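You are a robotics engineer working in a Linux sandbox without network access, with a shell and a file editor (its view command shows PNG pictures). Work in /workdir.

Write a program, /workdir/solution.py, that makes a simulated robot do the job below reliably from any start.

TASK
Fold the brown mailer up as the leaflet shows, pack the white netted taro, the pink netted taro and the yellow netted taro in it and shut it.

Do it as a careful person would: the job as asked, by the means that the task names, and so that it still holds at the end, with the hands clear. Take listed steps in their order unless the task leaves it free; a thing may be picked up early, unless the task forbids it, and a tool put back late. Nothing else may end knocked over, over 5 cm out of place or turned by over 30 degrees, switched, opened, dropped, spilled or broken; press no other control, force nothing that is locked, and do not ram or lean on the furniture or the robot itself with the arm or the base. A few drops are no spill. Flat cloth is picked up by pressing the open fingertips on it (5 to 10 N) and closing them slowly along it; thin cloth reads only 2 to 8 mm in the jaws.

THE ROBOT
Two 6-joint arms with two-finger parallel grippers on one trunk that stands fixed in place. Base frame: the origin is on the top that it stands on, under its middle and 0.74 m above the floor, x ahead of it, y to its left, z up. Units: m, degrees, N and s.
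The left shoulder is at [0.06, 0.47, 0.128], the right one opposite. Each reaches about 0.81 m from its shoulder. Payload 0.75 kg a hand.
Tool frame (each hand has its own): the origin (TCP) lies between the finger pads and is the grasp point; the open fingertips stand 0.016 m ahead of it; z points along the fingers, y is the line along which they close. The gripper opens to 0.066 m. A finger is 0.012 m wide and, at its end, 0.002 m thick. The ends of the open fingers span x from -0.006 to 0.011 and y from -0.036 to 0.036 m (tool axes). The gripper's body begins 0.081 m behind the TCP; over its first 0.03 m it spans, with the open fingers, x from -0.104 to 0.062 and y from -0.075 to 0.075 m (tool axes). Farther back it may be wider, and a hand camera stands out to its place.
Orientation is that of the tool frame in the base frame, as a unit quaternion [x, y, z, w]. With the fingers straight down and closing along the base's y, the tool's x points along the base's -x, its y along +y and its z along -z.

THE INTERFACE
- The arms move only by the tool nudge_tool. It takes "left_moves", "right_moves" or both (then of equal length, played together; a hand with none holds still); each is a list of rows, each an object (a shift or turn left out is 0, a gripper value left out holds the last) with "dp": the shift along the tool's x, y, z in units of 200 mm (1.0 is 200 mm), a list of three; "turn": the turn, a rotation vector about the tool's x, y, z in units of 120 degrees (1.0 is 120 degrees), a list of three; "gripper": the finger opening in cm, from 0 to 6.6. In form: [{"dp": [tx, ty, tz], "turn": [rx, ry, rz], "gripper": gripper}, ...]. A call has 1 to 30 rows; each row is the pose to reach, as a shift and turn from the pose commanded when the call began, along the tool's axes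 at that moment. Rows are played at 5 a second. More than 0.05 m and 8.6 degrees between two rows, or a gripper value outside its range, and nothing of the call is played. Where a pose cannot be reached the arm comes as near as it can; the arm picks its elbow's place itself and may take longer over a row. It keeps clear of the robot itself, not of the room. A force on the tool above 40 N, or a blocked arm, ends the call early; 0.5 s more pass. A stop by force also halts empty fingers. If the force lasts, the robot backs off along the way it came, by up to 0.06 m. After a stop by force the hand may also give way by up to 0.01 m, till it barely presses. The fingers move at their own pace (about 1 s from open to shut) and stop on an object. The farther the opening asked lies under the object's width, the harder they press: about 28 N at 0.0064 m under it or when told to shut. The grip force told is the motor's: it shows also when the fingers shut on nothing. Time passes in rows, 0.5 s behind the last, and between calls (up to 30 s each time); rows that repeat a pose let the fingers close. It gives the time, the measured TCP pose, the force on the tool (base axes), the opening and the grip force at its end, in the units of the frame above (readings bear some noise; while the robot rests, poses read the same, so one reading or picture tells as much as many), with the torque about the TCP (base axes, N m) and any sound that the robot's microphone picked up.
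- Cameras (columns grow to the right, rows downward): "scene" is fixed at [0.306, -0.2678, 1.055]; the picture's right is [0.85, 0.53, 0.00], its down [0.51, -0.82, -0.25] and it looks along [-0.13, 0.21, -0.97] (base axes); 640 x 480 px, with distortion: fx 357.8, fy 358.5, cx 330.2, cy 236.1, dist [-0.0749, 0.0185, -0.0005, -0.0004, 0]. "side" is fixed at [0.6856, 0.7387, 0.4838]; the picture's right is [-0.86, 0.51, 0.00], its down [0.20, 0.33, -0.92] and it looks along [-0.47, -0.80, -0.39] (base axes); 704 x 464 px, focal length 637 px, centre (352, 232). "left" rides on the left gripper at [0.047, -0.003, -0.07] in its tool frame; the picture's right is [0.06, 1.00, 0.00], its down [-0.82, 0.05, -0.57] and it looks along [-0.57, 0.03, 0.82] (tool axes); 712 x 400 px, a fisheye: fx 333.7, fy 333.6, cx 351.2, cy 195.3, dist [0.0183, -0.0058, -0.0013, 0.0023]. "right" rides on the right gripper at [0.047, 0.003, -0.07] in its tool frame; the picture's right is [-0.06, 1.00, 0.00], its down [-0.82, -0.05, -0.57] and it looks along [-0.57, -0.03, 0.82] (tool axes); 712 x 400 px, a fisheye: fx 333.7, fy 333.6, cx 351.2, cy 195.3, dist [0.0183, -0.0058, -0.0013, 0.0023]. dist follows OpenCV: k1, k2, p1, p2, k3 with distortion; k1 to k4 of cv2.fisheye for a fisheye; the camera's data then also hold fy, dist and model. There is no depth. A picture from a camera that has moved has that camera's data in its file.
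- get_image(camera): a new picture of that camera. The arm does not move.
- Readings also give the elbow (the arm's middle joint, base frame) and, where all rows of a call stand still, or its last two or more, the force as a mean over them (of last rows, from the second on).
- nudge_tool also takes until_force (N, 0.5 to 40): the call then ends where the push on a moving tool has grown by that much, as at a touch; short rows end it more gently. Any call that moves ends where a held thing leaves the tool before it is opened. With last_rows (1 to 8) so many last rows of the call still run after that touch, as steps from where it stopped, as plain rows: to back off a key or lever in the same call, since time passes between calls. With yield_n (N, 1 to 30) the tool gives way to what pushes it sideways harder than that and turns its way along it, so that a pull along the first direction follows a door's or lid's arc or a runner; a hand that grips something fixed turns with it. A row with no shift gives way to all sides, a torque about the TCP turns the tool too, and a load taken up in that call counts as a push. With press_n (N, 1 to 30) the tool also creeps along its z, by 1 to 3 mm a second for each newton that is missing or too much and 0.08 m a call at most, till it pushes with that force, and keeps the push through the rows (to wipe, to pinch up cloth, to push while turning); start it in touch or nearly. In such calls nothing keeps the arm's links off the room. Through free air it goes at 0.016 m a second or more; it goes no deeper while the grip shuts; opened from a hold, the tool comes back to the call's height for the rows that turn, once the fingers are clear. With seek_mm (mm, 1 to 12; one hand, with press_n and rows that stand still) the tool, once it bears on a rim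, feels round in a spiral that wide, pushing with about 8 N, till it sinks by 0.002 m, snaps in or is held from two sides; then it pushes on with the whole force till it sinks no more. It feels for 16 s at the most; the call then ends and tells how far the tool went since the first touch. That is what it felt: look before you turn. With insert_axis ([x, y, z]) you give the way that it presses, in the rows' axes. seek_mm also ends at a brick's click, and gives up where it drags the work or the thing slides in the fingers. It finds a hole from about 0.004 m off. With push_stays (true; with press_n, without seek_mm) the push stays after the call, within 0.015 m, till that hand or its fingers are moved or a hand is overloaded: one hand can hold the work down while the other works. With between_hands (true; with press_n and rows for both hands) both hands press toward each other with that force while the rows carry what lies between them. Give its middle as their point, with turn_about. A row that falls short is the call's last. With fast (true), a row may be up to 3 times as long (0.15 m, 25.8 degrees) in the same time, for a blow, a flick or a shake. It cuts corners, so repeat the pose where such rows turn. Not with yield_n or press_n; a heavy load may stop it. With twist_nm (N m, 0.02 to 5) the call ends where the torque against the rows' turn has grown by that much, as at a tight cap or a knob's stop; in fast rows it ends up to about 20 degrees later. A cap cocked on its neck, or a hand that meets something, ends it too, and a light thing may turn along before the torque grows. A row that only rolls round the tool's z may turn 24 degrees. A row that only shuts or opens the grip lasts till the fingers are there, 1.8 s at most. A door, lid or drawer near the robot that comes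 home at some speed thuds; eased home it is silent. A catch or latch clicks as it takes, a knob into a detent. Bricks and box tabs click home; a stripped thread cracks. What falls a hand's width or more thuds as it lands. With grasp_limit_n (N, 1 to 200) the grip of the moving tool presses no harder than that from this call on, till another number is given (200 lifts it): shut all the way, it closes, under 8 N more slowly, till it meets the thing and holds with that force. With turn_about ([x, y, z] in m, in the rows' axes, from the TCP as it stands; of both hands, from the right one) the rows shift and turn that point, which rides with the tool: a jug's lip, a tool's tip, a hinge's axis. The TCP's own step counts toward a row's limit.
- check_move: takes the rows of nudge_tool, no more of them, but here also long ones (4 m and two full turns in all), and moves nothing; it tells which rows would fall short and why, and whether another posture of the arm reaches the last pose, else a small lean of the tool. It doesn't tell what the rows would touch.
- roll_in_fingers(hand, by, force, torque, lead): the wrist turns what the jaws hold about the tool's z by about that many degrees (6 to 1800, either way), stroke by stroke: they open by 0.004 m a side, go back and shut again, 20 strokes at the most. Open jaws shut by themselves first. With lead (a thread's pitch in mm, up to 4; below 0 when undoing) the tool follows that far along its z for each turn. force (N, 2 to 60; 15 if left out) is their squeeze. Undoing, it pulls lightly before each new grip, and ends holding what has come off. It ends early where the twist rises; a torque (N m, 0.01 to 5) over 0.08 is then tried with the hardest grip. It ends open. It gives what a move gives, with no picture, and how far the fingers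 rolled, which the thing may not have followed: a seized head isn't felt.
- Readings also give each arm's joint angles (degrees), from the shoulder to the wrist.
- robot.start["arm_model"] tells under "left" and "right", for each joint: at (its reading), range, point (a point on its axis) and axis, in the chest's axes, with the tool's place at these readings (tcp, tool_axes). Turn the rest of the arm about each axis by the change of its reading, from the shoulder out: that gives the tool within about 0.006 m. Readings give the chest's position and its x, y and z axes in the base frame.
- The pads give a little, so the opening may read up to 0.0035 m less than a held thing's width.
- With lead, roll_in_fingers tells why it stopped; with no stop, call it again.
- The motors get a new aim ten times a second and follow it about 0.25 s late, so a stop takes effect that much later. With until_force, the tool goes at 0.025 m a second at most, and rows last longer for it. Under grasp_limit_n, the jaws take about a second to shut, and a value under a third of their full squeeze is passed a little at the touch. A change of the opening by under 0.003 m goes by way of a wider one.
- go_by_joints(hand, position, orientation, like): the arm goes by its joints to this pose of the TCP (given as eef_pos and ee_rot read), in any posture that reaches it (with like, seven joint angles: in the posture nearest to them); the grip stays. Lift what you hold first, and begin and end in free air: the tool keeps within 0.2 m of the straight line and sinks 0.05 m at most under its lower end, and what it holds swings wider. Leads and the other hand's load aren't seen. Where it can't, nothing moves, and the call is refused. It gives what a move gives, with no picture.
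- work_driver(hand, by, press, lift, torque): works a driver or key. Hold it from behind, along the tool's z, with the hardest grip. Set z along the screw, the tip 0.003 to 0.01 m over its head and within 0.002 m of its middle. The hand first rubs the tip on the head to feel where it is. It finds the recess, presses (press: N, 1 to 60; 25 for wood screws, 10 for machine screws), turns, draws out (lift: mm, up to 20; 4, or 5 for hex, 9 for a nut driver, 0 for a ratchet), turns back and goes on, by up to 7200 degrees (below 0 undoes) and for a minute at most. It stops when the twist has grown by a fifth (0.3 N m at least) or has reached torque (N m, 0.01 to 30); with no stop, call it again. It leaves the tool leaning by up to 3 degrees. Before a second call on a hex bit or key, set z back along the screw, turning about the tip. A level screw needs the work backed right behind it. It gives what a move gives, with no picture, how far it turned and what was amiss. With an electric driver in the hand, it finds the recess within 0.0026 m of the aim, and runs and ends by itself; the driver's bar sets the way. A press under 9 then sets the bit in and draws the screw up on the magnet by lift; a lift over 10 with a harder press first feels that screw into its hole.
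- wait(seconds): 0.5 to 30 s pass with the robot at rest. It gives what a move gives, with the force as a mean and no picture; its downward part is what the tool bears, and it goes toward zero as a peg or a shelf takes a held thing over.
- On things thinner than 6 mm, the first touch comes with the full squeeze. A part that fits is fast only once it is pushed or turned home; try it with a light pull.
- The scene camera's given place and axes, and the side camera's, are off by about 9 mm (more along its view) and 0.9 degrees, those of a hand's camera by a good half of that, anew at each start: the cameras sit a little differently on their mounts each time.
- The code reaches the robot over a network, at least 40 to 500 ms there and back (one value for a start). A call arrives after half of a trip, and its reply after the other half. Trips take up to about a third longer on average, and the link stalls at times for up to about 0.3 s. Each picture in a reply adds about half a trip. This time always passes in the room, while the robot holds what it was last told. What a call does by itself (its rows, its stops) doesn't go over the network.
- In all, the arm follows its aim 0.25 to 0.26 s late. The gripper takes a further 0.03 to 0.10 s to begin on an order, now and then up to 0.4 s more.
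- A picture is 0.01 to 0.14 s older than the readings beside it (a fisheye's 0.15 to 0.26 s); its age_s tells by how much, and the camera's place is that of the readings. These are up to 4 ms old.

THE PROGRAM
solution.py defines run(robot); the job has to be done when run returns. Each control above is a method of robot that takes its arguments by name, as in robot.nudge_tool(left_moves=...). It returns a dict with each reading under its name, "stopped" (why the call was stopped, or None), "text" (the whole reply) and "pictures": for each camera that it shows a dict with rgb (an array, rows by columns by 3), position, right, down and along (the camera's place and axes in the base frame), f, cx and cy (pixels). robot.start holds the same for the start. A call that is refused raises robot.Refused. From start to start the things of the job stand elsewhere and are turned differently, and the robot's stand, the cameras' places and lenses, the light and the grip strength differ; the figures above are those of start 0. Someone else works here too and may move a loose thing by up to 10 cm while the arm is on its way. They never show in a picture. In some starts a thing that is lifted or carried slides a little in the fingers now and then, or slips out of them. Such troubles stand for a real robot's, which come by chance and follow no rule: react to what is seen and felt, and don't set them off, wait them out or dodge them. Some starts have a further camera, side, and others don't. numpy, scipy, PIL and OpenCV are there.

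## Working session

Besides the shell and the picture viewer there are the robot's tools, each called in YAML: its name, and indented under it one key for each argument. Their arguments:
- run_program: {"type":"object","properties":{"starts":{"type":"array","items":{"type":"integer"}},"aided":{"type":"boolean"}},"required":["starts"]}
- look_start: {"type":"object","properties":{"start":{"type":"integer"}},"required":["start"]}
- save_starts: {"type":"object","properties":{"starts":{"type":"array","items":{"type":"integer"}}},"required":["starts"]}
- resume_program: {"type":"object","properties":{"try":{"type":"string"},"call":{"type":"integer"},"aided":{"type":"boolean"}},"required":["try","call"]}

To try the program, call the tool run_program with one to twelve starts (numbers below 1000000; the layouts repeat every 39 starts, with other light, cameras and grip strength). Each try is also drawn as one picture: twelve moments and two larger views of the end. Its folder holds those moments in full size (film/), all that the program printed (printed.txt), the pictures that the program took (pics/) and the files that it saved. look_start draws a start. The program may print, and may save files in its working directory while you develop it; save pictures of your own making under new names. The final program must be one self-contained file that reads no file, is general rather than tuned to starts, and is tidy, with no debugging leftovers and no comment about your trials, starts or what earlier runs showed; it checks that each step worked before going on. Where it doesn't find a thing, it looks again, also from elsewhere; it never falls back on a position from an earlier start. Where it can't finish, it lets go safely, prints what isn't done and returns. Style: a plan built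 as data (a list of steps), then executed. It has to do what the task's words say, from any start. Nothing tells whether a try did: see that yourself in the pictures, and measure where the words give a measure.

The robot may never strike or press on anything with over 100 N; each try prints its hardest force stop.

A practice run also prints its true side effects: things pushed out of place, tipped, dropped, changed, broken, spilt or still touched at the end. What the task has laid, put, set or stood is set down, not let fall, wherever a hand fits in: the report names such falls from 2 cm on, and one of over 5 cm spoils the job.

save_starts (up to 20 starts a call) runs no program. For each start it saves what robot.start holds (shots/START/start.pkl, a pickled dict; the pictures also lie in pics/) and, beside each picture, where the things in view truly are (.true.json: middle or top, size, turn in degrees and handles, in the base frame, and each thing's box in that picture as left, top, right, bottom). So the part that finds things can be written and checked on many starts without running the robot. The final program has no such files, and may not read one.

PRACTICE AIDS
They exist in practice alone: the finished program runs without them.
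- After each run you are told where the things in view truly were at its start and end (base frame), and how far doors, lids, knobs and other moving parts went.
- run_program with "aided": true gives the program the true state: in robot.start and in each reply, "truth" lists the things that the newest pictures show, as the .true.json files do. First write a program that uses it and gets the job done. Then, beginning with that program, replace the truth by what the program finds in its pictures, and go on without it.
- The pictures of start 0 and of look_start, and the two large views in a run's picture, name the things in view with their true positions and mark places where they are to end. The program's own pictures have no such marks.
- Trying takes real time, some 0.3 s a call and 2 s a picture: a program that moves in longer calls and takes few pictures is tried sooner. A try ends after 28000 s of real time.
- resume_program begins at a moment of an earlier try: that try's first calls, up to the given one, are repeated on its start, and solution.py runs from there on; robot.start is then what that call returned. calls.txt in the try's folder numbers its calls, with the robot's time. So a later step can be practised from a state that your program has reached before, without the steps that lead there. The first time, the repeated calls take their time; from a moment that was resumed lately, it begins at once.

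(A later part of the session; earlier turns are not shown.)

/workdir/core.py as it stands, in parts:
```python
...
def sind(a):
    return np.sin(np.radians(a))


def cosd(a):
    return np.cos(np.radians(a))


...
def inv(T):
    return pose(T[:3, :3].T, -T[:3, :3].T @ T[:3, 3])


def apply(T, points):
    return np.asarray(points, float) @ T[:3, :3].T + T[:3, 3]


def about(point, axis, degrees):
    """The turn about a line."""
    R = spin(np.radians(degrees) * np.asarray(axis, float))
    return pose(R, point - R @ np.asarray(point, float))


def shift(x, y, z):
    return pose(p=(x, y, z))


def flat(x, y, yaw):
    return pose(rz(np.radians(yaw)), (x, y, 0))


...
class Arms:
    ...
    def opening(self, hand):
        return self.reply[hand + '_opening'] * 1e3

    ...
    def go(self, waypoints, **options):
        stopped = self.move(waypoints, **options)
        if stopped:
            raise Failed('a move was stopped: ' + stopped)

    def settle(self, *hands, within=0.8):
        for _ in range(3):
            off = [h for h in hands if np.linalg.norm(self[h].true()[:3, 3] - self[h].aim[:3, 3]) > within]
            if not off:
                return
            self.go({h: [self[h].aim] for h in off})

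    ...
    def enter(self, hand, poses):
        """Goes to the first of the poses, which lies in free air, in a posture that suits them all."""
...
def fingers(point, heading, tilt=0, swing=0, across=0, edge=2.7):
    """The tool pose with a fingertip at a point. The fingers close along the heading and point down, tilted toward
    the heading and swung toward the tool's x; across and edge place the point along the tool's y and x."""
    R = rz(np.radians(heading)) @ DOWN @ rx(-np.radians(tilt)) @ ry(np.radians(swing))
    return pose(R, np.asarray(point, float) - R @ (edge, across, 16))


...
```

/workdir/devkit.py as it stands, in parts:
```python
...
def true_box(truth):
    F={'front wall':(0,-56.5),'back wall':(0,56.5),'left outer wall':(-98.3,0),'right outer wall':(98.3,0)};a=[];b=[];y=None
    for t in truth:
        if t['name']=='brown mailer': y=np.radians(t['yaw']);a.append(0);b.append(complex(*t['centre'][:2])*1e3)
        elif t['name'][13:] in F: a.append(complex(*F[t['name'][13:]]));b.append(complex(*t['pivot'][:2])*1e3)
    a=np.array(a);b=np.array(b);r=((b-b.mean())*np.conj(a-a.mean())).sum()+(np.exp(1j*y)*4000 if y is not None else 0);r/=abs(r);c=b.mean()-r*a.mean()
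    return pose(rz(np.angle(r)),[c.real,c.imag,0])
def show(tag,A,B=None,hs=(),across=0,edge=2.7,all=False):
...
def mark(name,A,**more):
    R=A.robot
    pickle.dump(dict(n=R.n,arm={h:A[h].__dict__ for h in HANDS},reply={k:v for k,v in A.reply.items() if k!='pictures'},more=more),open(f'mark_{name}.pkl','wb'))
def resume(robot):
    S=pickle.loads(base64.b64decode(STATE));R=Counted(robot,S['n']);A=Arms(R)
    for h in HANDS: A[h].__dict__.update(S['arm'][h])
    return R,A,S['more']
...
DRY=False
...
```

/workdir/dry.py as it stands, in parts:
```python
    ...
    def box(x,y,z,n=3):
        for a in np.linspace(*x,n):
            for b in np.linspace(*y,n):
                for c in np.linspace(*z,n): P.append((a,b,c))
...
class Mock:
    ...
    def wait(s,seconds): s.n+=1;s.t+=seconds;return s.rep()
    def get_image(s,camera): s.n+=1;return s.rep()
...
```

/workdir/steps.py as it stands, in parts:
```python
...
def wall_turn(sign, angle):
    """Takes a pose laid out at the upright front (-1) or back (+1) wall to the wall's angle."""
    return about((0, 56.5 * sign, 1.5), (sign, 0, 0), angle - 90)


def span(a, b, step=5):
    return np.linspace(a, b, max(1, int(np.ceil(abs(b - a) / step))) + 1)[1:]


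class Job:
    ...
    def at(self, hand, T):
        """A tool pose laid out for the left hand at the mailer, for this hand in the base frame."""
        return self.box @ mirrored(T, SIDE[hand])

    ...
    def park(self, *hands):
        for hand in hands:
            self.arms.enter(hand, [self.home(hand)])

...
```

```bash
cd /workdir && cat steps.py devkit.py e4.py mk.py dry.py mo.py dev.py
```

```text
# ---------------------------------------------------------------- the steps

def wall_turn(sign, angle):
    """Takes a pose laid out at the upright front (-1) or back (+1) wall to the wall's angle."""
    return about((0, 56.5 * sign, 1.5), (sign, 0, 0), angle - 90)


def span(a, b, step=5):
    return np.linspace(a, b, max(1, int(np.ceil(abs(b - a) / step))) + 1)[1:]


class Job:
    def __init__(self, robot, arms):
        self.robot, self.arms = robot, arms
        self.box = None

    def at(self, hand, T):
        """A tool pose laid out for the left hand at the mailer, for this hand in the base frame."""
        return self.box @ mirrored(T, SIDE[hand])

    def home(self, hand):
        return fingers((300, 330 * SIDE[hand], 200), 90)

    def park(self, *hands):
        for hand in hands:
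            self.arms.enter(hand, [self.home(hand)])

    def drag(self, goal):
        arms = self.arms
        tip = lambda z: fingers((130, 0, z), 90, 0, 10)
        for hand in HANDS:
            arms.enter(hand, [self.at(hand, tip(120)), self.at(hand, tip(0))])
        arms.go({h: [(self.at(h, tip(14)), 8)] for h in HANDS})
        arms.settle(*HANDS)
        for hand in HANDS:
            arms[hand].pressing = True
        arms.go({h: [self.at(h, tip(-1))] for h in HANDS}, step=5)
        turn, start = wrap(yaw_of(goal) - yaw_of(self.box)), self.box
        path = [pose(rz(np.radians(turn * k)) @ start[:3, :3], start[:3, 3] + (goal - start)[:3, 3] * k)
                for k in span(0, 1, 0.25)]
        arms.go({h: [B @ mirrored(tip(-1), SIDE[h]) for B in path] for h in HANDS}, step=10, turn=3)
        self.box = goal
        arms.go({h: [shift(*(arms[h].aim - arms[h].true())[:2, 3], 0) @ arms[h].aim] for h in HANDS}, step=4)
        for hand in HANDS:
            arms[hand].pressing = False
        arms.go({h: [shift(0, 0, 15) @ arms[h].true(), self.at(h, tip(120))] for h in HANDS})

# ================================================================ development aids
import pickle, base64, time
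SH={'right front ear':'RFe','left front ear':'LFe','right back ear':'RBe','left back ear':'LBe','front wall':'F','back wall':'B','lid':'lid','right outer wall':'Ro','left outer wall':'Lo','right wall top':'Rt','left wall top':'Lt','right inner wall':'Ri','left inner wall':'Li','right lid wing':'Rw','left lid wing':'Lw','tuck flap':'tuck'}
class Counted:
    def __init__(s,r,n=0): s.r=r;s.n=n;s.start=r.start;s.Refused=r.Refused;s.truth=r.start.get('truth');s.last=r.start;s.prev={}
    def __getattr__(s,k):
        f=getattr(s.r,k)
        def g(**kw):
            s.n+=1;o=f(**kw);s.last=o
            if o.get('truth'): s.truth=o['truth']
            if o.get('sound'): print('   sound',o['sound'])
            return o
        return g
def true_box(truth):
    F={'front wall':(0,-56.5),'back wall':(0,56.5),'left outer wall':(-98.3,0),'right outer wall':(98.3,0)};a=[];b=[];y=None
    for t in truth:
        if t['name']=='brown mailer': y=np.radians(t['yaw']);a.append(0);b.append(complex(*t['centre'][:2])*1e3)
        elif t['name'][13:] in F: a.append(complex(*F[t['name'][13:]]));b.append(complex(*t['pivot'][:2])*1e3)
    a=np.array(a);b=np.array(b);r=((b-b.mean())*np.conj(a-a.mean())).sum()+(np.exp(1j*y)*4000 if y is not None else 0);r/=abs(r);c=b.mean()-r*a.mean()
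    return pose(rz(np.angle(r)),[c.real,c.imag,0])
def show(tag,A,B=None,hs=(),across=0,edge=2.7,all=False):
    o=[];R=A.robot
    for t in R.truth or []:
        n=t['name'];k=SH.get(n[13:],n[13:])
        if n=='brown mailer': k='box';v=f"[{t['centre'][0]*1e3:.0f} {t['centre'][1]*1e3:.0f} {t['centre'][2]*1e3:.0f} y{t['yaw']:.0f} t{t['tilt']}]";ch=R.prev.get(k)!=v
        elif 'now' in t: v=t['now'];ch=abs(v-R.prev.get(k,0))>0.7 or (all and abs(v)>0.7)
        else: continue
        if ch or (all and k=='box'): R.prev[k]=v;o.append(f'{k}={v}')
    o.sort(key=lambda a:(a[:3]!='box',a))
    for h in hs:
        P=[edge,across,16];tip=apply(inv(B)@A[h].true(),P);aim=apply(inv(B)@A[h].aim,P);f=lambda v,d=0:'('+' '.join(f'{x:.{d}f}' for x in v)+')'
        o.append(f'| {h[0]} {f(tip)} e{f(tip-aim,1)} F{f(B[:3,:3].T@A.force(h))} g{A.opening(h):.0f}')
    print(f"[{tag} #{R.n}]",' '.join(o))
def mark(name,A,**more):
    R=A.robot
    pickle.dump(dict(n=R.n,arm={h:A[h].__dict__ for h in HANDS},reply={k:v for k,v in A.reply.items() if k!='pictures'},more=more),open(f'mark_{name}.pkl','wb'))
def resume(robot):
    S=pickle.loads(base64.b64decode(STATE));R=Counted(robot,S['n']);A=Arms(R)
    for h in HANDS: A[h].__dict__.update(S['arm'][h])
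    return R,A,S['more']
DQ6={'left':np.radians([-0.59,-0.01,0.19,1.11,-0.77,1.03]),'right':np.radians([1.99,-0.03,0.43,-2.92,-3.15,0])}
DRY=False
def qs(hand,poses):
    import sys
    q=None
    for T,_ in [(poses[0],0)]+rows(poses[0],0,poses,20,4):
        q=inverse(hand,T,q)
        if q is None or any(np.allclose(T,P,atol=1e-6) for P in poses): print('  qs',np.round(T[:3,3]),None if q is None else np.round(np.degrees(q)),file=sys.stderr)
def run(robot):
    R=Counted(robot);A=Arms(R);J=Job(R,A);J.box=true_box(R.truth)
    for h in HANDS:
        A[h].offset=DQ6[h];A.jump(h,inverse(h,J.home(h)))
    R.get_image(camera='scene')
    J.drag(flat(305,0,90));show('drag',A,J.box,HANDS);J.box=true_box(R.truth) if not DRY else J.box
    J.park(*HANDS);mark('dragged',A)
    a,b='right','left'
    W=lambda t:J.at(a,wall_turn(-1,t)@fingers((80,-56.5,42),-90,0,-53))
    W0=shift(0,0,-10)@W(20)
    way=[shift(0,0,100)@W(60)@shift(0,0,-60),W0@shift(0,0,-75),W0]
    A.enter(a,way+[W(t) for t in span(20,137,20)])
    A.go({a:[(way[1],50),W0]});A.settle(a)
    A.go({a:[(W(20),16)]},step=3);A.go({a:[(None,0)]});show('shut',A,J.box,[a])
    A.go({a:[W(t) for t in span(20,136)]});R.wait(seconds=12);show('held',A,J.box,[a])
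    A.go({a:[W(t) for t in span(136,80)]});show('back',A,J.box,[a]);mark('front',A,box=J.box)
    roll=J.box@about((-98,0,0),(0,-1,0),7)@inv(J.box)
    A.go({a:[roll@W(80)]},turn=2);show('roll',A,J.box,[a],all=True)
    for t in R.truth:
        if 'handles' in t: print(t['name'][13:],np.round(apply(inv(J.box),np.array(t['handles'][0])*1e3)),end='; ')
    print()
    E=lambda wall,ear,s=15,low=0:J.at(b,wall_turn(1,wall)@about((95,56.5,0),(0,0,-1),ear)@fingers((95+s,56.5-low,44.5),-90,0,-62))
    E0=E(0,45,15,33)
    to=lambda u,z:shift(*(J.box[:3,:3]@(u-105.6,0,z-12)))@E0
    qs(b,[shift(0,0,70)@E(10,10)@shift(0,0,-70),to(170,30),to(170,7),to(136,7),E(0,45),E(60,0),E(100,0),E(136,0)]);A.enter(b,[shift(0,0,70)@E(10,10)@shift(0,0,-70),to(170,30),to(170,7),to(136,7),E(0,45),E(60,0),E(100,0),E(136,0)])
    A.go({b:[(to(170,30),66),to(165,8)]});A.settle(b);A.go({b:[to(136,8)]},step=10);show('under',A,J.box,[b],33,all=True)
    R.get_image(camera='left')
    A.go({a:[W(80)]},turn=2);show('down',A)
    A.go({b:[to(128,16),E0]},step=6);show('raised',A,J.box,[b],33)
    A.go({b:[(E(0,45),8)]},step=5);A.go({b:[(None,0)]});show('pinched',A,J.box,[b])
    R.get_image(camera='side');R.get_image(camera='scene')
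    A.go({a:[(None,50)]});A.go({a:[W(80)@shift(0,0,-90)]});J.park(a);show('free',A);mark('ear',A,box=J.box)
    for w0,w1 in ((0,30),(30,60),(60,90),(90,136)):
        A.go({b:[E(t,max(0,45-t*0.75)) for t in span(w0,w1)]});show(f'w{w1}',A,J.box,[b])
    R.wait(seconds=12);R.get_image(camera='side');R.get_image(camera='scene')
    A.go({b:[E(t,0) for t in span(136,80)]});A.go({b:[(None,40)]});A.go({b:[E(80,0)@shift(0,0,-70)]});J.park(b);show('done',A,all=True)
    mark('walls',A,box=J.box)
"""mk.py exp.py [RUN MARK [START]]: builds solution.py, embedding a saved state"""
import sys,glob,base64,pickle,os,subprocess
parts=[p for p in ('core.py','see.py','steps.py','devkit.py') if os.path.exists(p)]
src=''.join(open(p).read() for p in parts);n='6'
if len(sys.argv)>3:
    run=sorted(glob.glob(f'runs/{int(sys.argv[2]):03d}_start'+(sys.argv[4] if len(sys.argv)>4 else '*')))[0];b=open(f'{run}/mark_{sys.argv[3]}.pkl','rb').read()
    src+=f"STATE={base64.b64encode(b)!r}\n";print('resume',run.split('/')[1],'call',pickle.loads(b)['n'])
open('solution.py','w').write(src+open(sys.argv[1]).read())
"""dry run of solution.py on a kinematic mock: catches joint limits, table and hand-hand clearance"""
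import base64,sys,pickle,numpy as np,runpy,io,contextlib,os
from dev import truth,start
import lib1 as L
def cloud(g):
    P=[]
    def box(x,y,z,n=3):
        for a in np.linspace(*x,n):
            for b in np.linspace(*y,n):
                for c in np.linspace(*z,n): P.append((a,b,c))
    box((-104,-61),(-21,21),(-125,-85),3)   # housing
    box((-61,-25),(-21,21),(-115,-90),2)
    box((-22,28),(-max(52,42+g/2),max(52,42+g/2)),(-112,-81),5)
    box((35,62),(-16,16),(-90,-66),3)       # camera
    box((-25,25),(-30,30),(-200,-112),4)
    for s in(-1,1):
        for z in np.linspace(0,-80,9):
            k=(16-z)/70
            for x in(-2.3-11*min(k,1),7.7+20*min(k,1)):
                for t in(0,2+22*k): P.append((x,s*(g/2+t),z))
    return np.array(P)
class Mock:
    class Refused(Exception): pass
    def __init__(s,n,rep=None,dq=None):
        s.start=dict(rep or start(n));s.start.setdefault('truth',list(truth(n).values()));s.last=dict(s.start);s.n=0;s.dq=dq
        s.q={h:L.joints(h,s.start) for h in L.HANDS};s.g={h:s.start[h+'_opening']*1e3 for h in L.HANDS};s.t=s.start['clock']
        s.T={h:L.fk(h,s.q[h]) for h in L.HANDS}
        for h in L.HANDS: s.T[h][:3,3]=np.array(s.start[h+'_eef_pos'])*1e3
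    def rep(s):
        r=dict(s.last);r['stopped']=None;r['clock']=round(s.t,1)
        for h in L.HANDS:
            q=s.q[h].copy()
            if h=='left': q[[0,3,5]]*=-1
            q[2]+=np.pi/2;q=np.degrees(q);r[h+'_joint angles']=[q[0],q[1],0,*q[2:]];r[h+'_eef_pos']=list(s.T[h][:3,3]/1e3);r[h+'_opening']=s.g[h]/1e3
        return r
    def nudge_tool(s,left_moves=None,right_moves=None,**kw):
        s.n+=1;M={h:m for h,m in(('left',left_moves),('right',right_moves)) if m};T0=dict(s.T);worst=1e9;low=1e9
        for i in range(len(next(iter(M.values())))):
            for h,m in M.items():
                r=m[i];T=T0[h]@L.pose(L.spin(np.radians(np.array(r.get('turn',[0,0,0]))*120)),np.array(r.get('dp',[0,0,0]))*200)
                D=L.inv(s.T[h])@T
                if not kw.get('fast') and(np.linalg.norm(D[:3,3])>50 or np.degrees(np.linalg.norm(L.rotvec(D[:3,:3])))>(24 if abs(D[2,2])>0.99999 else 8.6)): print('!! row too long',s.n,i,h,file=sys.stderr)
                s.T[h]=T;q=L.ik(h,T,s.q[h])
                if np.abs(q-s.q[h]).max()>0.5: print('!! joint jump',s.n,i,h,np.round(np.degrees(q)),file=sys.stderr)
                s.q[h]=q;s.g[h]=r.get('gripper',s.g[h]/10)*10
            C={h:L.app(L.fk(h,s.q[h]+(s.dq[h] if s.dq else 0)),cloud(s.g[h])) for h in L.HANDS}
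            worst=min(worst,np.sqrt(((C['left'][:,None]-C['right'][None])**2).sum(-1).min()))
            for h in M: low=min(low,C[h][:-72,2].min())
            s.t+=.2
        s.t+=.6
        if worst<18 or low<10: print(f'!! call {s.n}: hands {worst:.0f} mm apart, body {low:.0f} mm over table',file=sys.stderr)
        if V: print(s.n,{h:np.round(np.degrees(s.q[h])).astype(int).tolist() for h in M},round(worst),round(low),file=sys.stderr)
        return s.rep()
    def go_by_joints(s,hand,position,orientation,like):
        s.n+=1;s.T[hand]=L.pose(L.Rotation.from_quat(orientation).as_matrix(),np.array(position)*1e3);s.q[hand]=L.ik(hand,s.T[hand],L.joints(hand,{hand+'_joint angles':like}));print('jump',hand,np.round(np.degrees(s.q[hand])),file=sys.stderr) if V else 0;s.t+=3;return s.rep()
    def wait(s,seconds): s.n+=1;s.t+=seconds;return s.rep()
    def get_image(s,camera): s.n+=1;return s.rep()
V='-v' in sys.argv
if __name__=='__main__':
    n=int(sys.argv[1]) if len(sys.argv)>1 and sys.argv[1].isdigit() else 6
    src=open('/workdir/solution.py').read();os.makedirs('/tmp/dry',exist_ok=True);os.chdir('/tmp/dry')
    G={};exec(compile(src,'solution.py','exec'),G);G['DRY']=True
    S=pickle.loads(base64.b64decode(G['STATE'])) if 'STATE' in G else None
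    m=Mock(n,S and S['reply'],L.dq6() if n==6 else None)
    if S:
        m.n=S['n']
        for h in L.HANDS: m.q[h]=S['arm'][h]['sent'];m.T[h]=L.fk(h,m.q[h]);S['arm'][h]['read']=m.q[h];S['arm'][h]['sag']=np.zeros(6)
        G['STATE']=base64.b64encode(pickle.dumps(S))
    G['Arm'].play=lambda s,q:np.zeros(6)
    with contextlib.redirect_stdout(io.StringIO() if '-p' not in sys.argv else sys.stdout): G['run'](m)
    print('dry ok',m.n,'calls',round(m.t),'s')
import sys,glob,cv2,numpy as np,os
# montage of a run's own pictures: mo.py run [cols] [filter] [first] [last]
run=sorted(glob.glob(f'/workdir/runs/{int(sys.argv[1]):03d}_*'))[0]
cols=int(sys.argv[2]) if len(sys.argv)>2 else 2
flt=sys.argv[3] if len(sys.argv)>3 else ''
fs=[f for f in sorted(glob.glob(run+'/pics/*.png')) if not os.path.basename(f).startswith('000') and any(k in os.path.basename(f) for k in flt.split(','))]
a=int(sys.argv[4]) if len(sys.argv)>4 else 0
b=int(sys.argv[5]) if len(sys.argv)>5 else 9999
fs=[f for f in fs if a<=int(os.path.basename(f).split('_')[0])<=b]
W=min(712,2000//cols);H=int(W*0.62)
ims=[]
for f in fs:
    im=cv2.imread(f); k=min(W/im.shape[1],H/im.shape[0]); im=cv2.resize(im,None,fx=k,fy=k,interpolation=cv2.INTER_AREA)
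    o=np.zeros((H,W,3),np.uint8); o[:im.shape[0],:im.shape[1]]=im[:H,:W]; cv2.putText(o,os.path.basename(f)[:-4],(5,20),0,0.6,(0,255,255),2); ims.append(o)
while len(ims)%cols: ims.append(np.zeros((H,W,3),np.uint8))
cv2.imwrite('/workdir/v/a.png',np.vstack([np.hstack(ims[i:i+cols]) for i in range(0,len(ims),cols)]))
import json,numpy as np,pickle,os,cv2
def truth(s):
    T={}
    for c in ['scene','side','left','right']:
        f=f'/workdir/shots/{s}/pics/000_{c}.true.json'
        if os.path.exists(f):
            for t in json.load(open(f))['things']: T[t['name']]=t
    return T
def start(s): return pickle.load(open(f'/workdir/shots/{s}/start.pkl','rb'))
def project(cam,P):
    P=np.asarray(P,float); d=P-np.asarray(cam['position'])
    x=d@np.asarray(cam['right']); y=d@np.asarray(cam['down']); z=d@np.asarray(cam['along'])
    m=cam.get('model'); fy=cam.get('fy',cam['f'])
    if m=='fisheye':
        r=np.hypot(x,y)+1e-12; th=np.arctan2(r,z); k=cam['dist']; t2=th*th
        td=th*(1+t2*(k[0]+t2*(k[1]+t2*(k[2]+t2*k[3])))); a=td*x/r; b=td*y/r
    else:
        a=x/z;b=y/z
        if m=='radial':
            k1,k2,p1,p2,k3=cam['dist']; r2=a*a+b*b; g=1+r2*(k1+r2*(k2+r2*k3))
            a,b=a*g+2*p1*a*b+p2*(r2+2*a*a), b*g+p1*(r2+2*b*b)+2*p2*a*b
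    return np.stack([cam['cx']+cam['f']*a,cam['cy']+fy*b],-1)
def rect(cam,c,yaw,res=0.001,ur=(-.27,.27),vr=(-.16,.33),z=0.003):
    u,v=np.meshgrid(np.arange(ur[0],ur[1],res),np.arange(vr[1],vr[0],-res))
    P=np.stack([c[0]+u*np.cos(yaw)-v*np.sin(yaw),c[1]+u*np.sin(yaw)+v*np.cos(yaw),u*0+z],-1)
    px=project(cam,P).astype(np.float32)
    return cv2.remap(cam['rgb'],px[...,0],px[...,1],cv2.INTER_CUBIC)
```

```bash
cd /workdir && python mo.py 16 2 side,scene && cat runs/016_start6/printed.txt && ls runs/016_start6 runs/016_start6/film
```

```text
[drag #13] box=[296 0 2 y89 t0] | l (130 0 120) e(-0.0 0.3 0.2) F(0 -1 -4) g7 | r (-130 2 119) e(0.0 1.7 -1.0) F(-0 -1 -3) g8
[shut #22] box=[295 0 3 y89 t1] B=1.2 F=16.3 LFe=-2.2 | r (-81 -95 18) e(-0.8 -0.2 2.6) F(2 -4 -3) g2
[held #24] box=[297 1 2 y89 t0] B=0.0 F=137.0 LFe=-3.8 RFe=-3.2 | r (-83 -31 30) e(-2.6 -3.3 0.7) F(0 -2 4) g2
[back #25] box=[294 4 5 y90 t2] F=82.4 LBe=1.6 LFe=-1.1 Lo=2.0 Lw=1.2 RFe=-1.2 | r (-80 -60 42) e(0.2 3.1 0.6) F(-3 6 4) g2
[roll #26] box=[296 2 7 y89 t3] F=82.3 LBe=2.2 LFe=-1.2 Lo=2.4 Lt=0.8 Lw=1.7 RFe=-1.2 | r (-82 -63 43) e(2.7 0.8 0.0) F(4 -1 5) g2
left front ear [-138.  -61.   26.]; left inner wall [-220.   -1.    2.]; left back ear [-137.   82.    2.]; right front ear [141. -60.  39.]; right inner wall [224.   1.  18.]; left lid wing [-132.  186.    2.]; 
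  qs [160. 185. 102.] [-82.  -8.  80. 160.  59. -88.]
  qs [160. 185. 102.] [-82.  -8.  80. 160.  59. -88.]
  qs [189. 157.  63.] [-79.  -8.  63. 124.  23. -28.]
  qs [189. 157.  40.] [-79.  -2.  64. 136.  28. -40.]
  qs [188. 123.  40.] [-81.   3.  57. 130.  27. -36.]
  qs [188. 116.  21.] [-81.   8.  56. 135.  30. -42.]
  qs [215. 124.  47.] [ -57.   10.   62.  203.   49. -155.]
  qs [250. 123.  54.] [ -39.   13.   48.  255.   50. -223.]
  qs [279. 123.  38.] [ -31.   28.   34.  272.   69. -260.]
[under #32] box=[296 -2 6 y91 t2] F=81.8 LFe=0.0 Lo=2.4 Lt=0.8 RBe=7.6 | l (89 99 55) e(-0.4 -0.8 0.3) F(8 1 1) g66
[down #34] box=[297 -3 5 y91 t4] F=85.3 LFe=3.2 Lo=0.9 RBe=9.4
[raised #35] box=[296 -4 3 y92 t1] F=83.3 LFe=4.5 RBe=36.6 | l (58 98 59) e(-0.6 -1.1 0.1) F(6 -0 0) g66
[pinched #37] box=[295 1 3 y90 t1] B=-1.9 LFe=2.5 RBe=44.8 lid=0.9 | l (106 99 12) e(0.5 -0.1 0.2) F(-1 -2 1) g2
[free #42] box=[295 2 3 y90 t0] F=81.3
[w30 #43] box=[295 -2 6 y89 t5] B=11.6 RBe=27.1 lid=-16.1 tuck=-2.4 | l (107 93 29) e(-1.4 2.3 0.7) F(-3 1 1) g4
[w60 #44] box=[311 7 5 y95 t4] B=38.0 F=80.3 RBe=11.7 lid=-49.7 tuck=-3.2 | l (108 79 40) e(-2.2 1.2 1.2) F(-2 1 4) g6
[w90 #45] box=[314 10 3 y98 t2] B=85.4 RBe=7.9 lid=-22.6 tuck=-1.2 | l (110 52 46) e(0.5 -4.1 1.4) F(3 4 3) g2
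[w136 #46] box=[314 6 3 y98 t1] B=133.1 RBe=5.7 Ro=-4.1 Rt=3.4 | l (110 25 34) e(0.1 -0.3 2.8) F(4 6 10) g2
[done #53] box=[298 2 2 y92 t0] LBe=-1.4 LFe=1.2 Lw=1.1 RBe=11.2 RFe=-1.1 Ro=0.7 Rt=1.1
runs/016_start6:
calls.txt
film
film.png
mark_dragged.pkl
mark_ear.pkl
mark_front.pkl
mark_walls.pkl
pics
printed.txt
solution.py

runs/016_start6/film:
00_0s.png
01_11s.png
02_17s.png
03_29s.png
04_46s.png
05_59s.png
06_74s.png
07_79s.png
08_87s.png
09_111s.png
10_111s.png
11_120s.png
```

View /workdir/v/a.png

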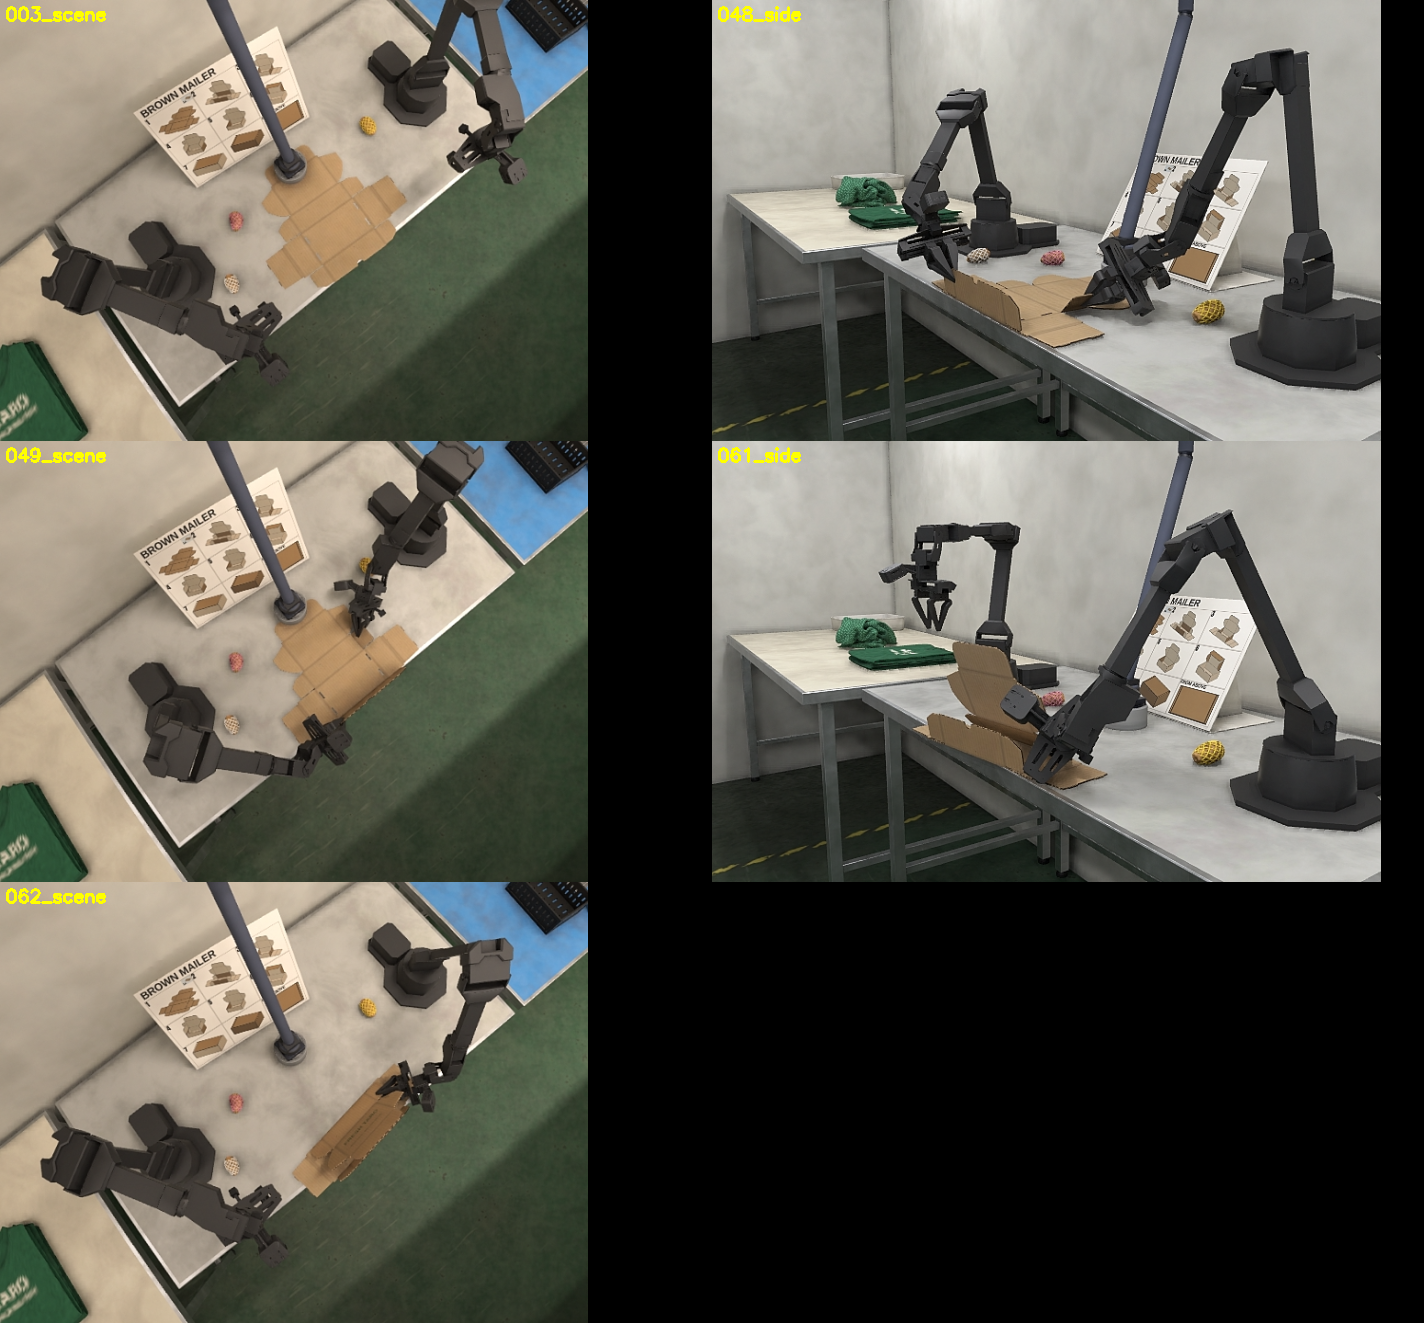

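View /workdir/runs/016_start6/film.png

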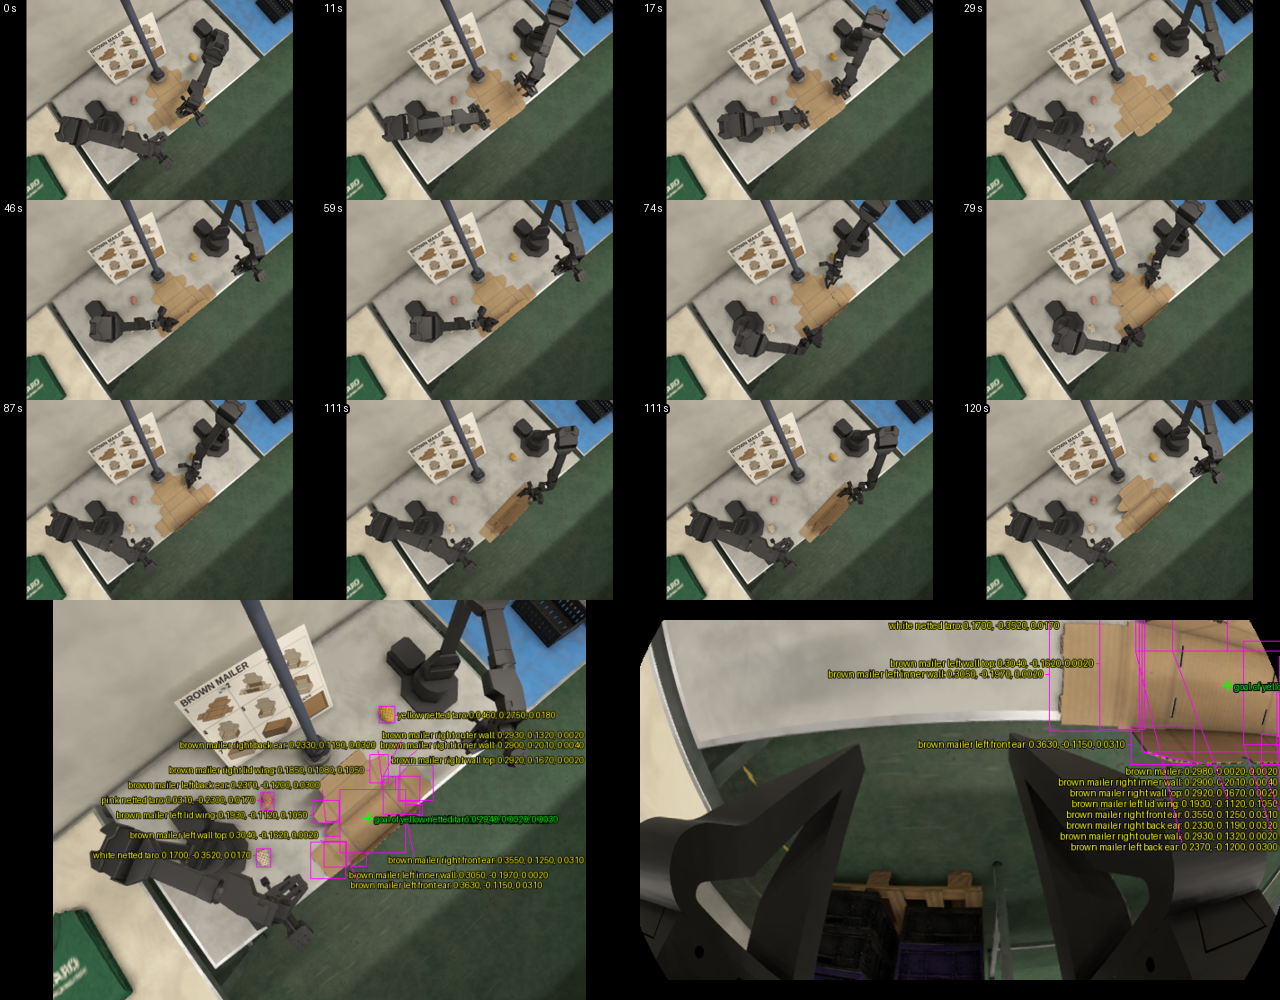

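```bash
cd /workdir && cat > e5.py <<'EOF'
def loc(J,R,A):
    if not DRY:
        R.get_image(camera='scene');J.box=true_box(R.truth)
def run(robot):
    R,A,more=resume(robot);J=Job(R,A);J.box=more['box']
    a,b='right','left'
    W=lambda t:J.at(a,wall_turn(-1,t)@fingers((80,-56.5,42),-90,0,-53))
    J.box=flat(345,0,90);A.go({a:[W(82)]},step=10)
    roll=lambda d:J.box@about((-98,0,0),(0,-1,0),d)@inv(J.box)
    R.get_image(camera='scene');show('fwd',A,J.box,[a])
    A.go({a:[roll(8)@W(82)]},turn=2);show('roll',A,J.box,[a])
    E=lambda wall,ear,s=15,low=0:J.at(b,wall_turn(1,wall)@about((95,56.5,0),(0,0,-1),ear)@fingers((95+s,56.5-low,44.5),-90,0,-62))
    E0=E(0,45,15,33)
    to=lambda u,z:shift(*(J.box[:3,:3]@(u-105.6,0,z-12)))@E0
    back=shift(-90,0,0)
    A.enter(b,[shift(0,0,70)@E(10,10)@shift(0,0,-70),to(170,30),to(170,7),to(136,7),E(0,45),E(60,0),back@E(70,0),back@E(100,0),back@E(136,0)])
    A.go({b:[(to(170,30),66),to(165,8)]});A.settle(b);A.go({b:[to(136,8)]},step=10);show('under',A,J.box,[b],33)
    A.go({a:[W(82)]},turn=2)
    A.go({b:[to(128,16),E0]},step=6);show('raised',A,J.box,[b],33)
    A.go({b:[(E(0,45),8)]},step=5);A.go({b:[(None,0)]});show('pinched',A,J.box,[b])
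    for w0,w1 in ((0,30),(30,70)):
        A.go({b:[E(t,max(0,45-t*0.75)) for t in span(w0,w1)]});show(f'w{w1}',A,J.box,[b])
    J.box=flat(255,0,90);A.go({a:[W(82)],b:[E(70,0)]},step=10);R.get_image(camera='scene');show('moved',A,J.box,[a,b])
    A.go({a:[(None,50)]});A.go({a:[W(80)@shift(0,0,-90)]});J.park(a)
    A.go({b:[E(t,0) for t in span(70,138)]});R.wait(seconds=12);R.get_image(camera='scene');show('held',A,J.box,[b])
    A.go({b:[E(t,0) for t in span(138,80)]});A.go({b:[(None,40)]});A.go({b:[E(80,0)@shift(0,0,-70)]});J.park(b)
    loc(J,R,A);show('walls',A,all=True);mark('walls',A,box=J.box)
    for a,b in (('right','left'),('left','right')):
        H=lambda t:J.at(a,wall_turn(-1,t)@fingers((40,-56.5,42),-90,0,-35))
        A.enter(a,[H(82)@shift(0,0,-90),H(82)]);A.go({a:[(None,40),H(82)]});A.settle(a);A.go({a:[(None,8)]});A.go({a:[(None,0)]});A.go({a:[H(88)]})
        loc(J,R,A);show('anchor',A,J.box,[a])
        for s,w,yaw in ((1,80,-12),(-1,88,0)):
            P=lambda e,gap=3.5,r=42:J.at(b,fingers(apply(wall_turn(s,w)@about((95,56.5*s,0),(0,0,-s),e),(95+r,(56.5+gap)*s,27)),-90+yaw,0,-55))
            first=P(0,22,38);way=[shift(0,0,60)@first@shift(0,0,-50),first@shift(0,0,-25),first]+[P(e) for e in span(0,138,10)]
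            A.enter(b,way);A.go({b:[(way[1],0),first]});A.settle(b)
            A.go({b:way[3:]},step=8);R.wait(seconds=10);R.get_image(camera='scene');show(f'ear{s}',A,J.box,[b])
            if b=='left':R.get_image(camera='side')
            A.go({b:[P(e) for e in span(138,70,10)]+[P(70)@shift(0,0,-60)]},step=12);show('out',A)
        J.park(b)
        if b=='left': A.go({a:[H(82)]});A.go({a:[(None,40)]});A.go({a:[H(82)@shift(0,0,-90)]});J.park(a)
        loc(J,R,A);show('ears',A,all=True);mark('ears_'+b,A,box=J.box)
EOF
python mk.py e5.py 16 front && python dry.py 6
```

```text
resume 016_start6 call 25
dry ok 91 calls 228 s!! call 43: hands 429 mm apart, body 7 mm over table
```

resume_program:
  try: "016_start6"
  call: 25
  aided: true

```text
start 6: the program ran to its end; ended at 256 s after 85 calls; force stops 0; side effects: taro box front is still touched; picture: runs/017_start6/film.png
truly, at the start (base frame, m): brown mailer middle [0.242, -0.009, 0.002], turned 87.0 degrees; white netted taro middle [0.17, -0.352, 0.017], turned 163.0 degrees; brown mailer inside top [0.238, -0.009, 0.003], turned 87.0 degrees; pink netted taro middle [0.031, -0.23, 0.017], turned 146.0 degrees; yellow netted taro middle [0.046, 0.275, 0.018], turned 176.0 degrees; brown mailer front wall middle [0.329, -0.014, 0.002], turned to 0.0 degrees (shut 90.0, open 0.0); brown mailer left front ear middle [0.321, -0.134, 0.002], turned to -0.0 degrees (shut 90.0, open 0.0); brown mailer right front ear middle [0.335, 0.105, 0.002], turned to -0.0 degrees (shut 90.0, open 0.0); brown mailer back wall middle [0.154, -0.004, 0.002], turned to -0.0 degrees (shut 90.0, open 0.0); brown mailer left outer wall middle [0.234, -0.139, 0.002], turned to -0.0 degrees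 (shut 90.0, open 0.0); brown mailer right outer wall middle [0.249, 0.12, 0.002], turned to -0.0 degrees (shut 90.0, open 0.0); brown mailer left wall top middle [0.232, -0.174, 0.002], turned to 0.0 degrees (shut 90.0, open 0.0); brown mailer right wall top middle [0.251, 0.155, 0.002], turned to 0.0 degrees (shut 90.0, open 0.0); brown mailer left back ear middle [0.148, -0.124, 0.002], turned to 0.0 degrees (shut 90.0, open 0.0); brown mailer right back ear middle [0.162, 0.115, 0.002], turned to 0.0 degrees (shut 90.0, open 0.0); brown mailer left inner wall middle [0.23, -0.208, 0.002], turned to 0.0 degrees (shut 90.0, open 0.0)
truly, at the end (base frame, m): brown mailer middle [0.254, 0.001, 0.004], turned 92.0 degrees; white netted taro middle [0.17, -0.352, 0.017], turned 163.0 degrees; brown mailer inside top [0.25, 0.0, 0.005], turned 92.0 degrees; pink netted taro middle [0.031, -0.23, 0.017], turned 146.0 degrees; yellow netted taro middle [0.046, 0.275, 0.018], turned 176.0 degrees; brown mailer front wall middle [0.311, 0.003, 0.037], turned to 86.7 degrees (shut 90.0, open 0.0); brown mailer right front ear middle [0.282, 0.098, 0.036], turned to 85.7 degrees (shut 90.0, open 0.0); brown mailer right outer wall middle [0.249, 0.13, 0.004], turned to 0.4 degrees (shut 90.0, open 0.0); brown mailer right back ear middle [0.205, 0.099, 0.039], turned to 77.6 degrees (shut 90.0, open 0.0); brown mailer back wall middle [0.185, -0.002, 0.031], turned to 69.1 degrees (shut 90.0, open 0.0); brown mailer right wall top middle [0.248, 0.165, 0.004], turned to 0.2 degrees (shut 90.0, open 0.0); brown mailer left front ear middle [0.289, -0.096, 0.036], turned to 84.0 degrees (shut 90.0, open 0.0); brown mailer right inner wall middle [0.247, 0.2, 0.005], turned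 to 0.3 degrees (shut 90.0, open 0.0); brown mailer lid middle [0.151, -0.003, 0.11], turned to 0.3 degrees (shut 90.0, open 0.0); brown mailer right lid wing middle [0.148, 0.107, 0.111], turned to 0.1 degrees (shut 90.0, open 0.0); brown mailer left back ear middle [0.212, -0.101, 0.039], turned to 78.3 degrees (shut 90.0, open 0.0)
truly, parts that move: brown mailer front wall turns from 90 (shut) to 0 (open) degrees: 0 at the start, 0 to 137.1 on the way, 86.7 at the end; brown mailer left front ear turns from 90 (shut) to 0 (open) degrees: -0 at the start, -4 to 141.5 on the way, 84 at the end; brown mailer right front ear turns from 90 (shut) to 0 (open) degrees: -0 at the start, -3.2 to 144.4 on the way, 85.7 at the end; brown mailer back wall turns from 90 (shut) to 0 (open) degrees: -0 at the start, -2.1 to 131 on the way, 69.1 at the end; brown mailer left outer wall turns from 90 (shut) to 0 (open) degrees: -0 at the start, -0 to 2.6 on the way, 0.6 at the end; brown mailer right outer wall turns from 90 (shut) to 0 (open) degrees: -0 at the start, -0.7 to 1.2 on the way, 0.4 at the end; brown mailer left wall top turns from 90 (shut) to 0 (open) degrees: 0 at the start, 0 to 4.6 on the way, 1 at the end; brown mailer right wall top turns from 90 (shut) to 0 (open) degrees: 0 at the start, -0.7 to 0.4 on the way, 0.2 at the end
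[fwd #27] box=[345 2 4 y90 t6] F=88.5 LBe=1.4 LFe=-1.5 Lo=1.1 Lw=1.3 RFe=-1.2 | r (-81 -61 38) e(-0.9 1.1 -3.5) F(-2 6 3) g2
[roll #28] box=[349 2 26 y90 t12] F=92.5 Li=1.9 Lo=2.6 Lt=4.6 | r (-85 -64 44) e(1.5 -1.4 0.5) F(-0 -1 4) g2
[under #34] box=[349 0 21 y90 t11] B=-1.1 F=91.8 RBe=-1.5 | l (90 98 53) e(1.1 -1.3 -1.4) F(4 1 0) g66
[raised #36] box=[343 -5 3 y93 t4] F=87.8 LFe=3.2 Lo=0.7 Lt=1.3 RBe=28.2 | l (61 99 56) e(1.9 -0.1 -2.7) F(5 1 1) g66
[pinched #38] box=[342 1 3 y91 t1] B=-2.1 F=85.1 LFe=1.8 RBe=44.9 | l (106 99 13) e(-0.1 -0.5 0.6) F(-2 0 2) g2
[w30 #39] box=[343 0 5 y91 t5] B=21.1 F=89.2 LFe=0.7 RBe=24.5 Ro=1.2 | l (108 91 29) e(-1.3 0.4 1.0) F(-1 0 4) g2
[w70 #40] box=[343 -1 7 y92 t6] B=61.0 F=90.8 RBe=2.8 | l (108 74 46) e(-2.3 2.8 3.8) F(1 2 -2) g2
[moved #42] box=[259 2 4 y91 t2] B=65.9 F=86.1 RBe=0.8 | r (-81 -65 44) e(-1.1 -3.2 2.2) F(2 -6 -3) g2 | l (113 66 40) e(2.7 -4.7 -2.3) F(-1 -3 -2) g2
[held #48] box=[258 -5 10 y91 t5] B=131.0 F=81.0 Ri=2.0 Ro=-0.7 | l (106 27 39) e(-3.5 2.9 8.3) F(8 9 21) g2
[walls #53] box=[257 3 2 y92 t0] LFe=1.2 Li=1.1 Lt=1.1 Lw=1.2 RBe=8.7 RFe=-1.1 Ri=0.3 Ro=0.5
[anchor #62] box=[257 0 2 y92 t1] B=72.2 F=88.6 LBe=0.0 | r (-39 -58 43) e(-0.7 -0.3 0.7) F(4 -5 0) g2
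[ear1 #70] box=[255 -2 3 y93 t1] B=73.5 RBe=131.5 | l (69 29 29) e(2.9 -1.8 -2.9) F(6 2 2) g0
[out #72] box=[255 -1 3 y93 t1] B=69.7 RBe=77.8
[ear-1 #79] box=[254 -1 3 y93 t2] RFe=144.3 | l (67 -28 27) e(1.2 -1.0 -0.8) F(5 3 1) g0
[out #81] F=87.8 RFe=85.9
[ears #87] box=[255 -1 2 y93 t0] LFe=1.2 Li=1.0 Lt=1.0 Lw=1.1 RFe=85.8
[anchor #93] box=[256 -1 2 y92 t1] | l (40 -58 43) e(0.0 -1.6 0.6) F(-5 -5 0) g2
[ear1 #101] box=[256 2 3 y92 t1] B=73.9 LBe=133.1 | r (-68 28 29) e(-1.9 -2.9 -2.5) F(-5 3 2) g0
[out #102] box=[256 1 3 y92 t1] B=69.5 LBe=78.4
[ear-1 #107] box=[254 1 3 y92 t2] F=86.8 LFe=141.5 | r (-65 -26 27) e(0.7 0.3 -1.4) F(-5 4 2) g0
[out #108] box=[254 1 4 y92 t2] LFe=84.0
[ears #110] box=[254 1 4 y92 t2] B=69.1 F=86.7 LBe=78.3 LFe=84.0 RBe=77.6 RFe=85.7
```

```bash
cd /workdir && cat >> devkit.py <<'EOF'
def loc(J,R,A):
    if not DRY:
        R.get_image(camera='scene');J.box=true_box(R.truth)
EOF
cat > e6.py <<'EOF'
def chain(a,b,d):
    p=np.array([98.3,1.5])
    for L,t in ((62.9,a),(7,a+b),(d,a+2*b)): p=p+L*np.array([cosd(t),sind(t)])
    return p+1.5*np.array([sind(t),-cosd(t)])
def run(robot):
    R,A,more=resume(robot);J=Job(R,A);J.box=more['box']
    a,b='left','right';v0=-10
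    H=lambda t:J.at(a,wall_turn(-1,t)@fingers((40,-56.5,42),-90,0,-35))
    roll=lambda d:J.box@about((98,0,0),(0,1,0),d)@inv(J.box)
    tip=lambda p,elev,g=0:(J.at(b,fingers((p[0],v0,p[1]),0,elev-90,0,-g/2)),g)
    rise=[tip(chain(t,t/3,38),35+max(0,t-30)*25/60) for t in span(10,90,10)]
    over=[tip(chain(90,t,40),60+(t-30)*1.2) for t in span(30,40)]
    wide=[tip(chain(90,40,40),72,66)]
    down=[]
    for t in span(40,90,4):
        p=chain(90,t,42);elev=min(90,72+(t-40)*0.7);down.append(tip(p,elev,min(66,(np.interp(t,(60,80),(108,101))-p[0])/sind(elev))))
    way=[tip((255,90),40),tip((255,8),36),tip((214,7),36)]
    A.enter(b,[w[0] for w in way+rise+over+wide+down])
    A.go({a:[roll(9)@H(88)]},turn=2)
    A.go({b:way[:2]});A.settle(b);R.get_image(camera='scene');show('rolled',A,J.box,[a,b],all=True)
    print([(t['name'][13:],np.round(apply(inv(J.box),np.array(t['handles'][0])*1e3))) for t in R.truth if 'inner' in t['name']])
    A.go({b:way[2:]},step=8);A.go({a:[H(88)],b:rise[:1]},turn=2,step=8);show('under',A,J.box,[a,b])
    for k,part in enumerate((rise[1:4],rise[4:],over,wide,down[:4],down[4:8],down[8:11],down[11:])):
        A.go({b:part},step=10);R.get_image(camera='scene');show(f'p{k}',A,J.box,[b],-A[b].grip/2)
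        if k in(3,5,7):R.get_image(camera='side');R.get_image(camera='right')
    mark('pre',A,box=J.box)
    A.go({b:[(None,0)]},grasp_limit_n=12);R.get_image(camera='scene');show('squeezed',A,J.box,[b],-A.opening(b)/2);print(A.reply['text'][-600:])
    A.go({b:[(None,30)]},grasp_limit_n=200);A.go({b:[shift(0,0,90)@A[b].aim]});J.park(b);R.get_image(camera='scene');show('done',A,all=True);mark('side1',A,box=J.box)
    R.get_image(camera='side')
EOF
python mk.py e6.py 17 ears_right && python dry.py 6 -v
```

```text
resume 017_start6 call 110
dry ok 145 calls 283 s111 {'right': [11, -10, 52, 67, 60, -31]} 289 113
112 {'left': [-47, 16, 24, -66, 32, 91]} 292 68
113 {'right': [9, 10, 57, 85, 57, -62]} 318 23
115 {'right': [19, 12, 55, 94, 53, -61]} 282 22
116 {'left': [-50, 18, 17, -43, 35, 67], 'right': [22, 4, 53, 89, 53, -49]} 251 28
117 {'right': [36, -3, 42, 69, 44, -13]} 183 65
119 {'right': [53, 8, 19, 30, 44, 35]} 78 127
121 {'right': [57, 15, 8, 15, 55, 50]} 46 151
123 {'right': [54, 11, 16, 17, 52, 46]} 54 137
127 {'right': [58, 18, 7, 7, 62, 56]} 38 131
129 {'right': [60, 23, 3, 3, 67, 60]} 34 117
133 {'right': [59, 23, 5, 3, 65, 59]} 47 107
135 {'right': [59, 22, 6, 3, 64, 59]} 62 104
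139 {'right': [59, 22, 6, 3, 64, 59]} 65 104
141 {'right': [59, 22, 6, 3, 64, 59]} 61 104
142 {'right': [59, 16, -2, 3, 79, 59]} 49 134
143 {'right': [28, -15, 18, 3, 90, 30]} 90 207
```

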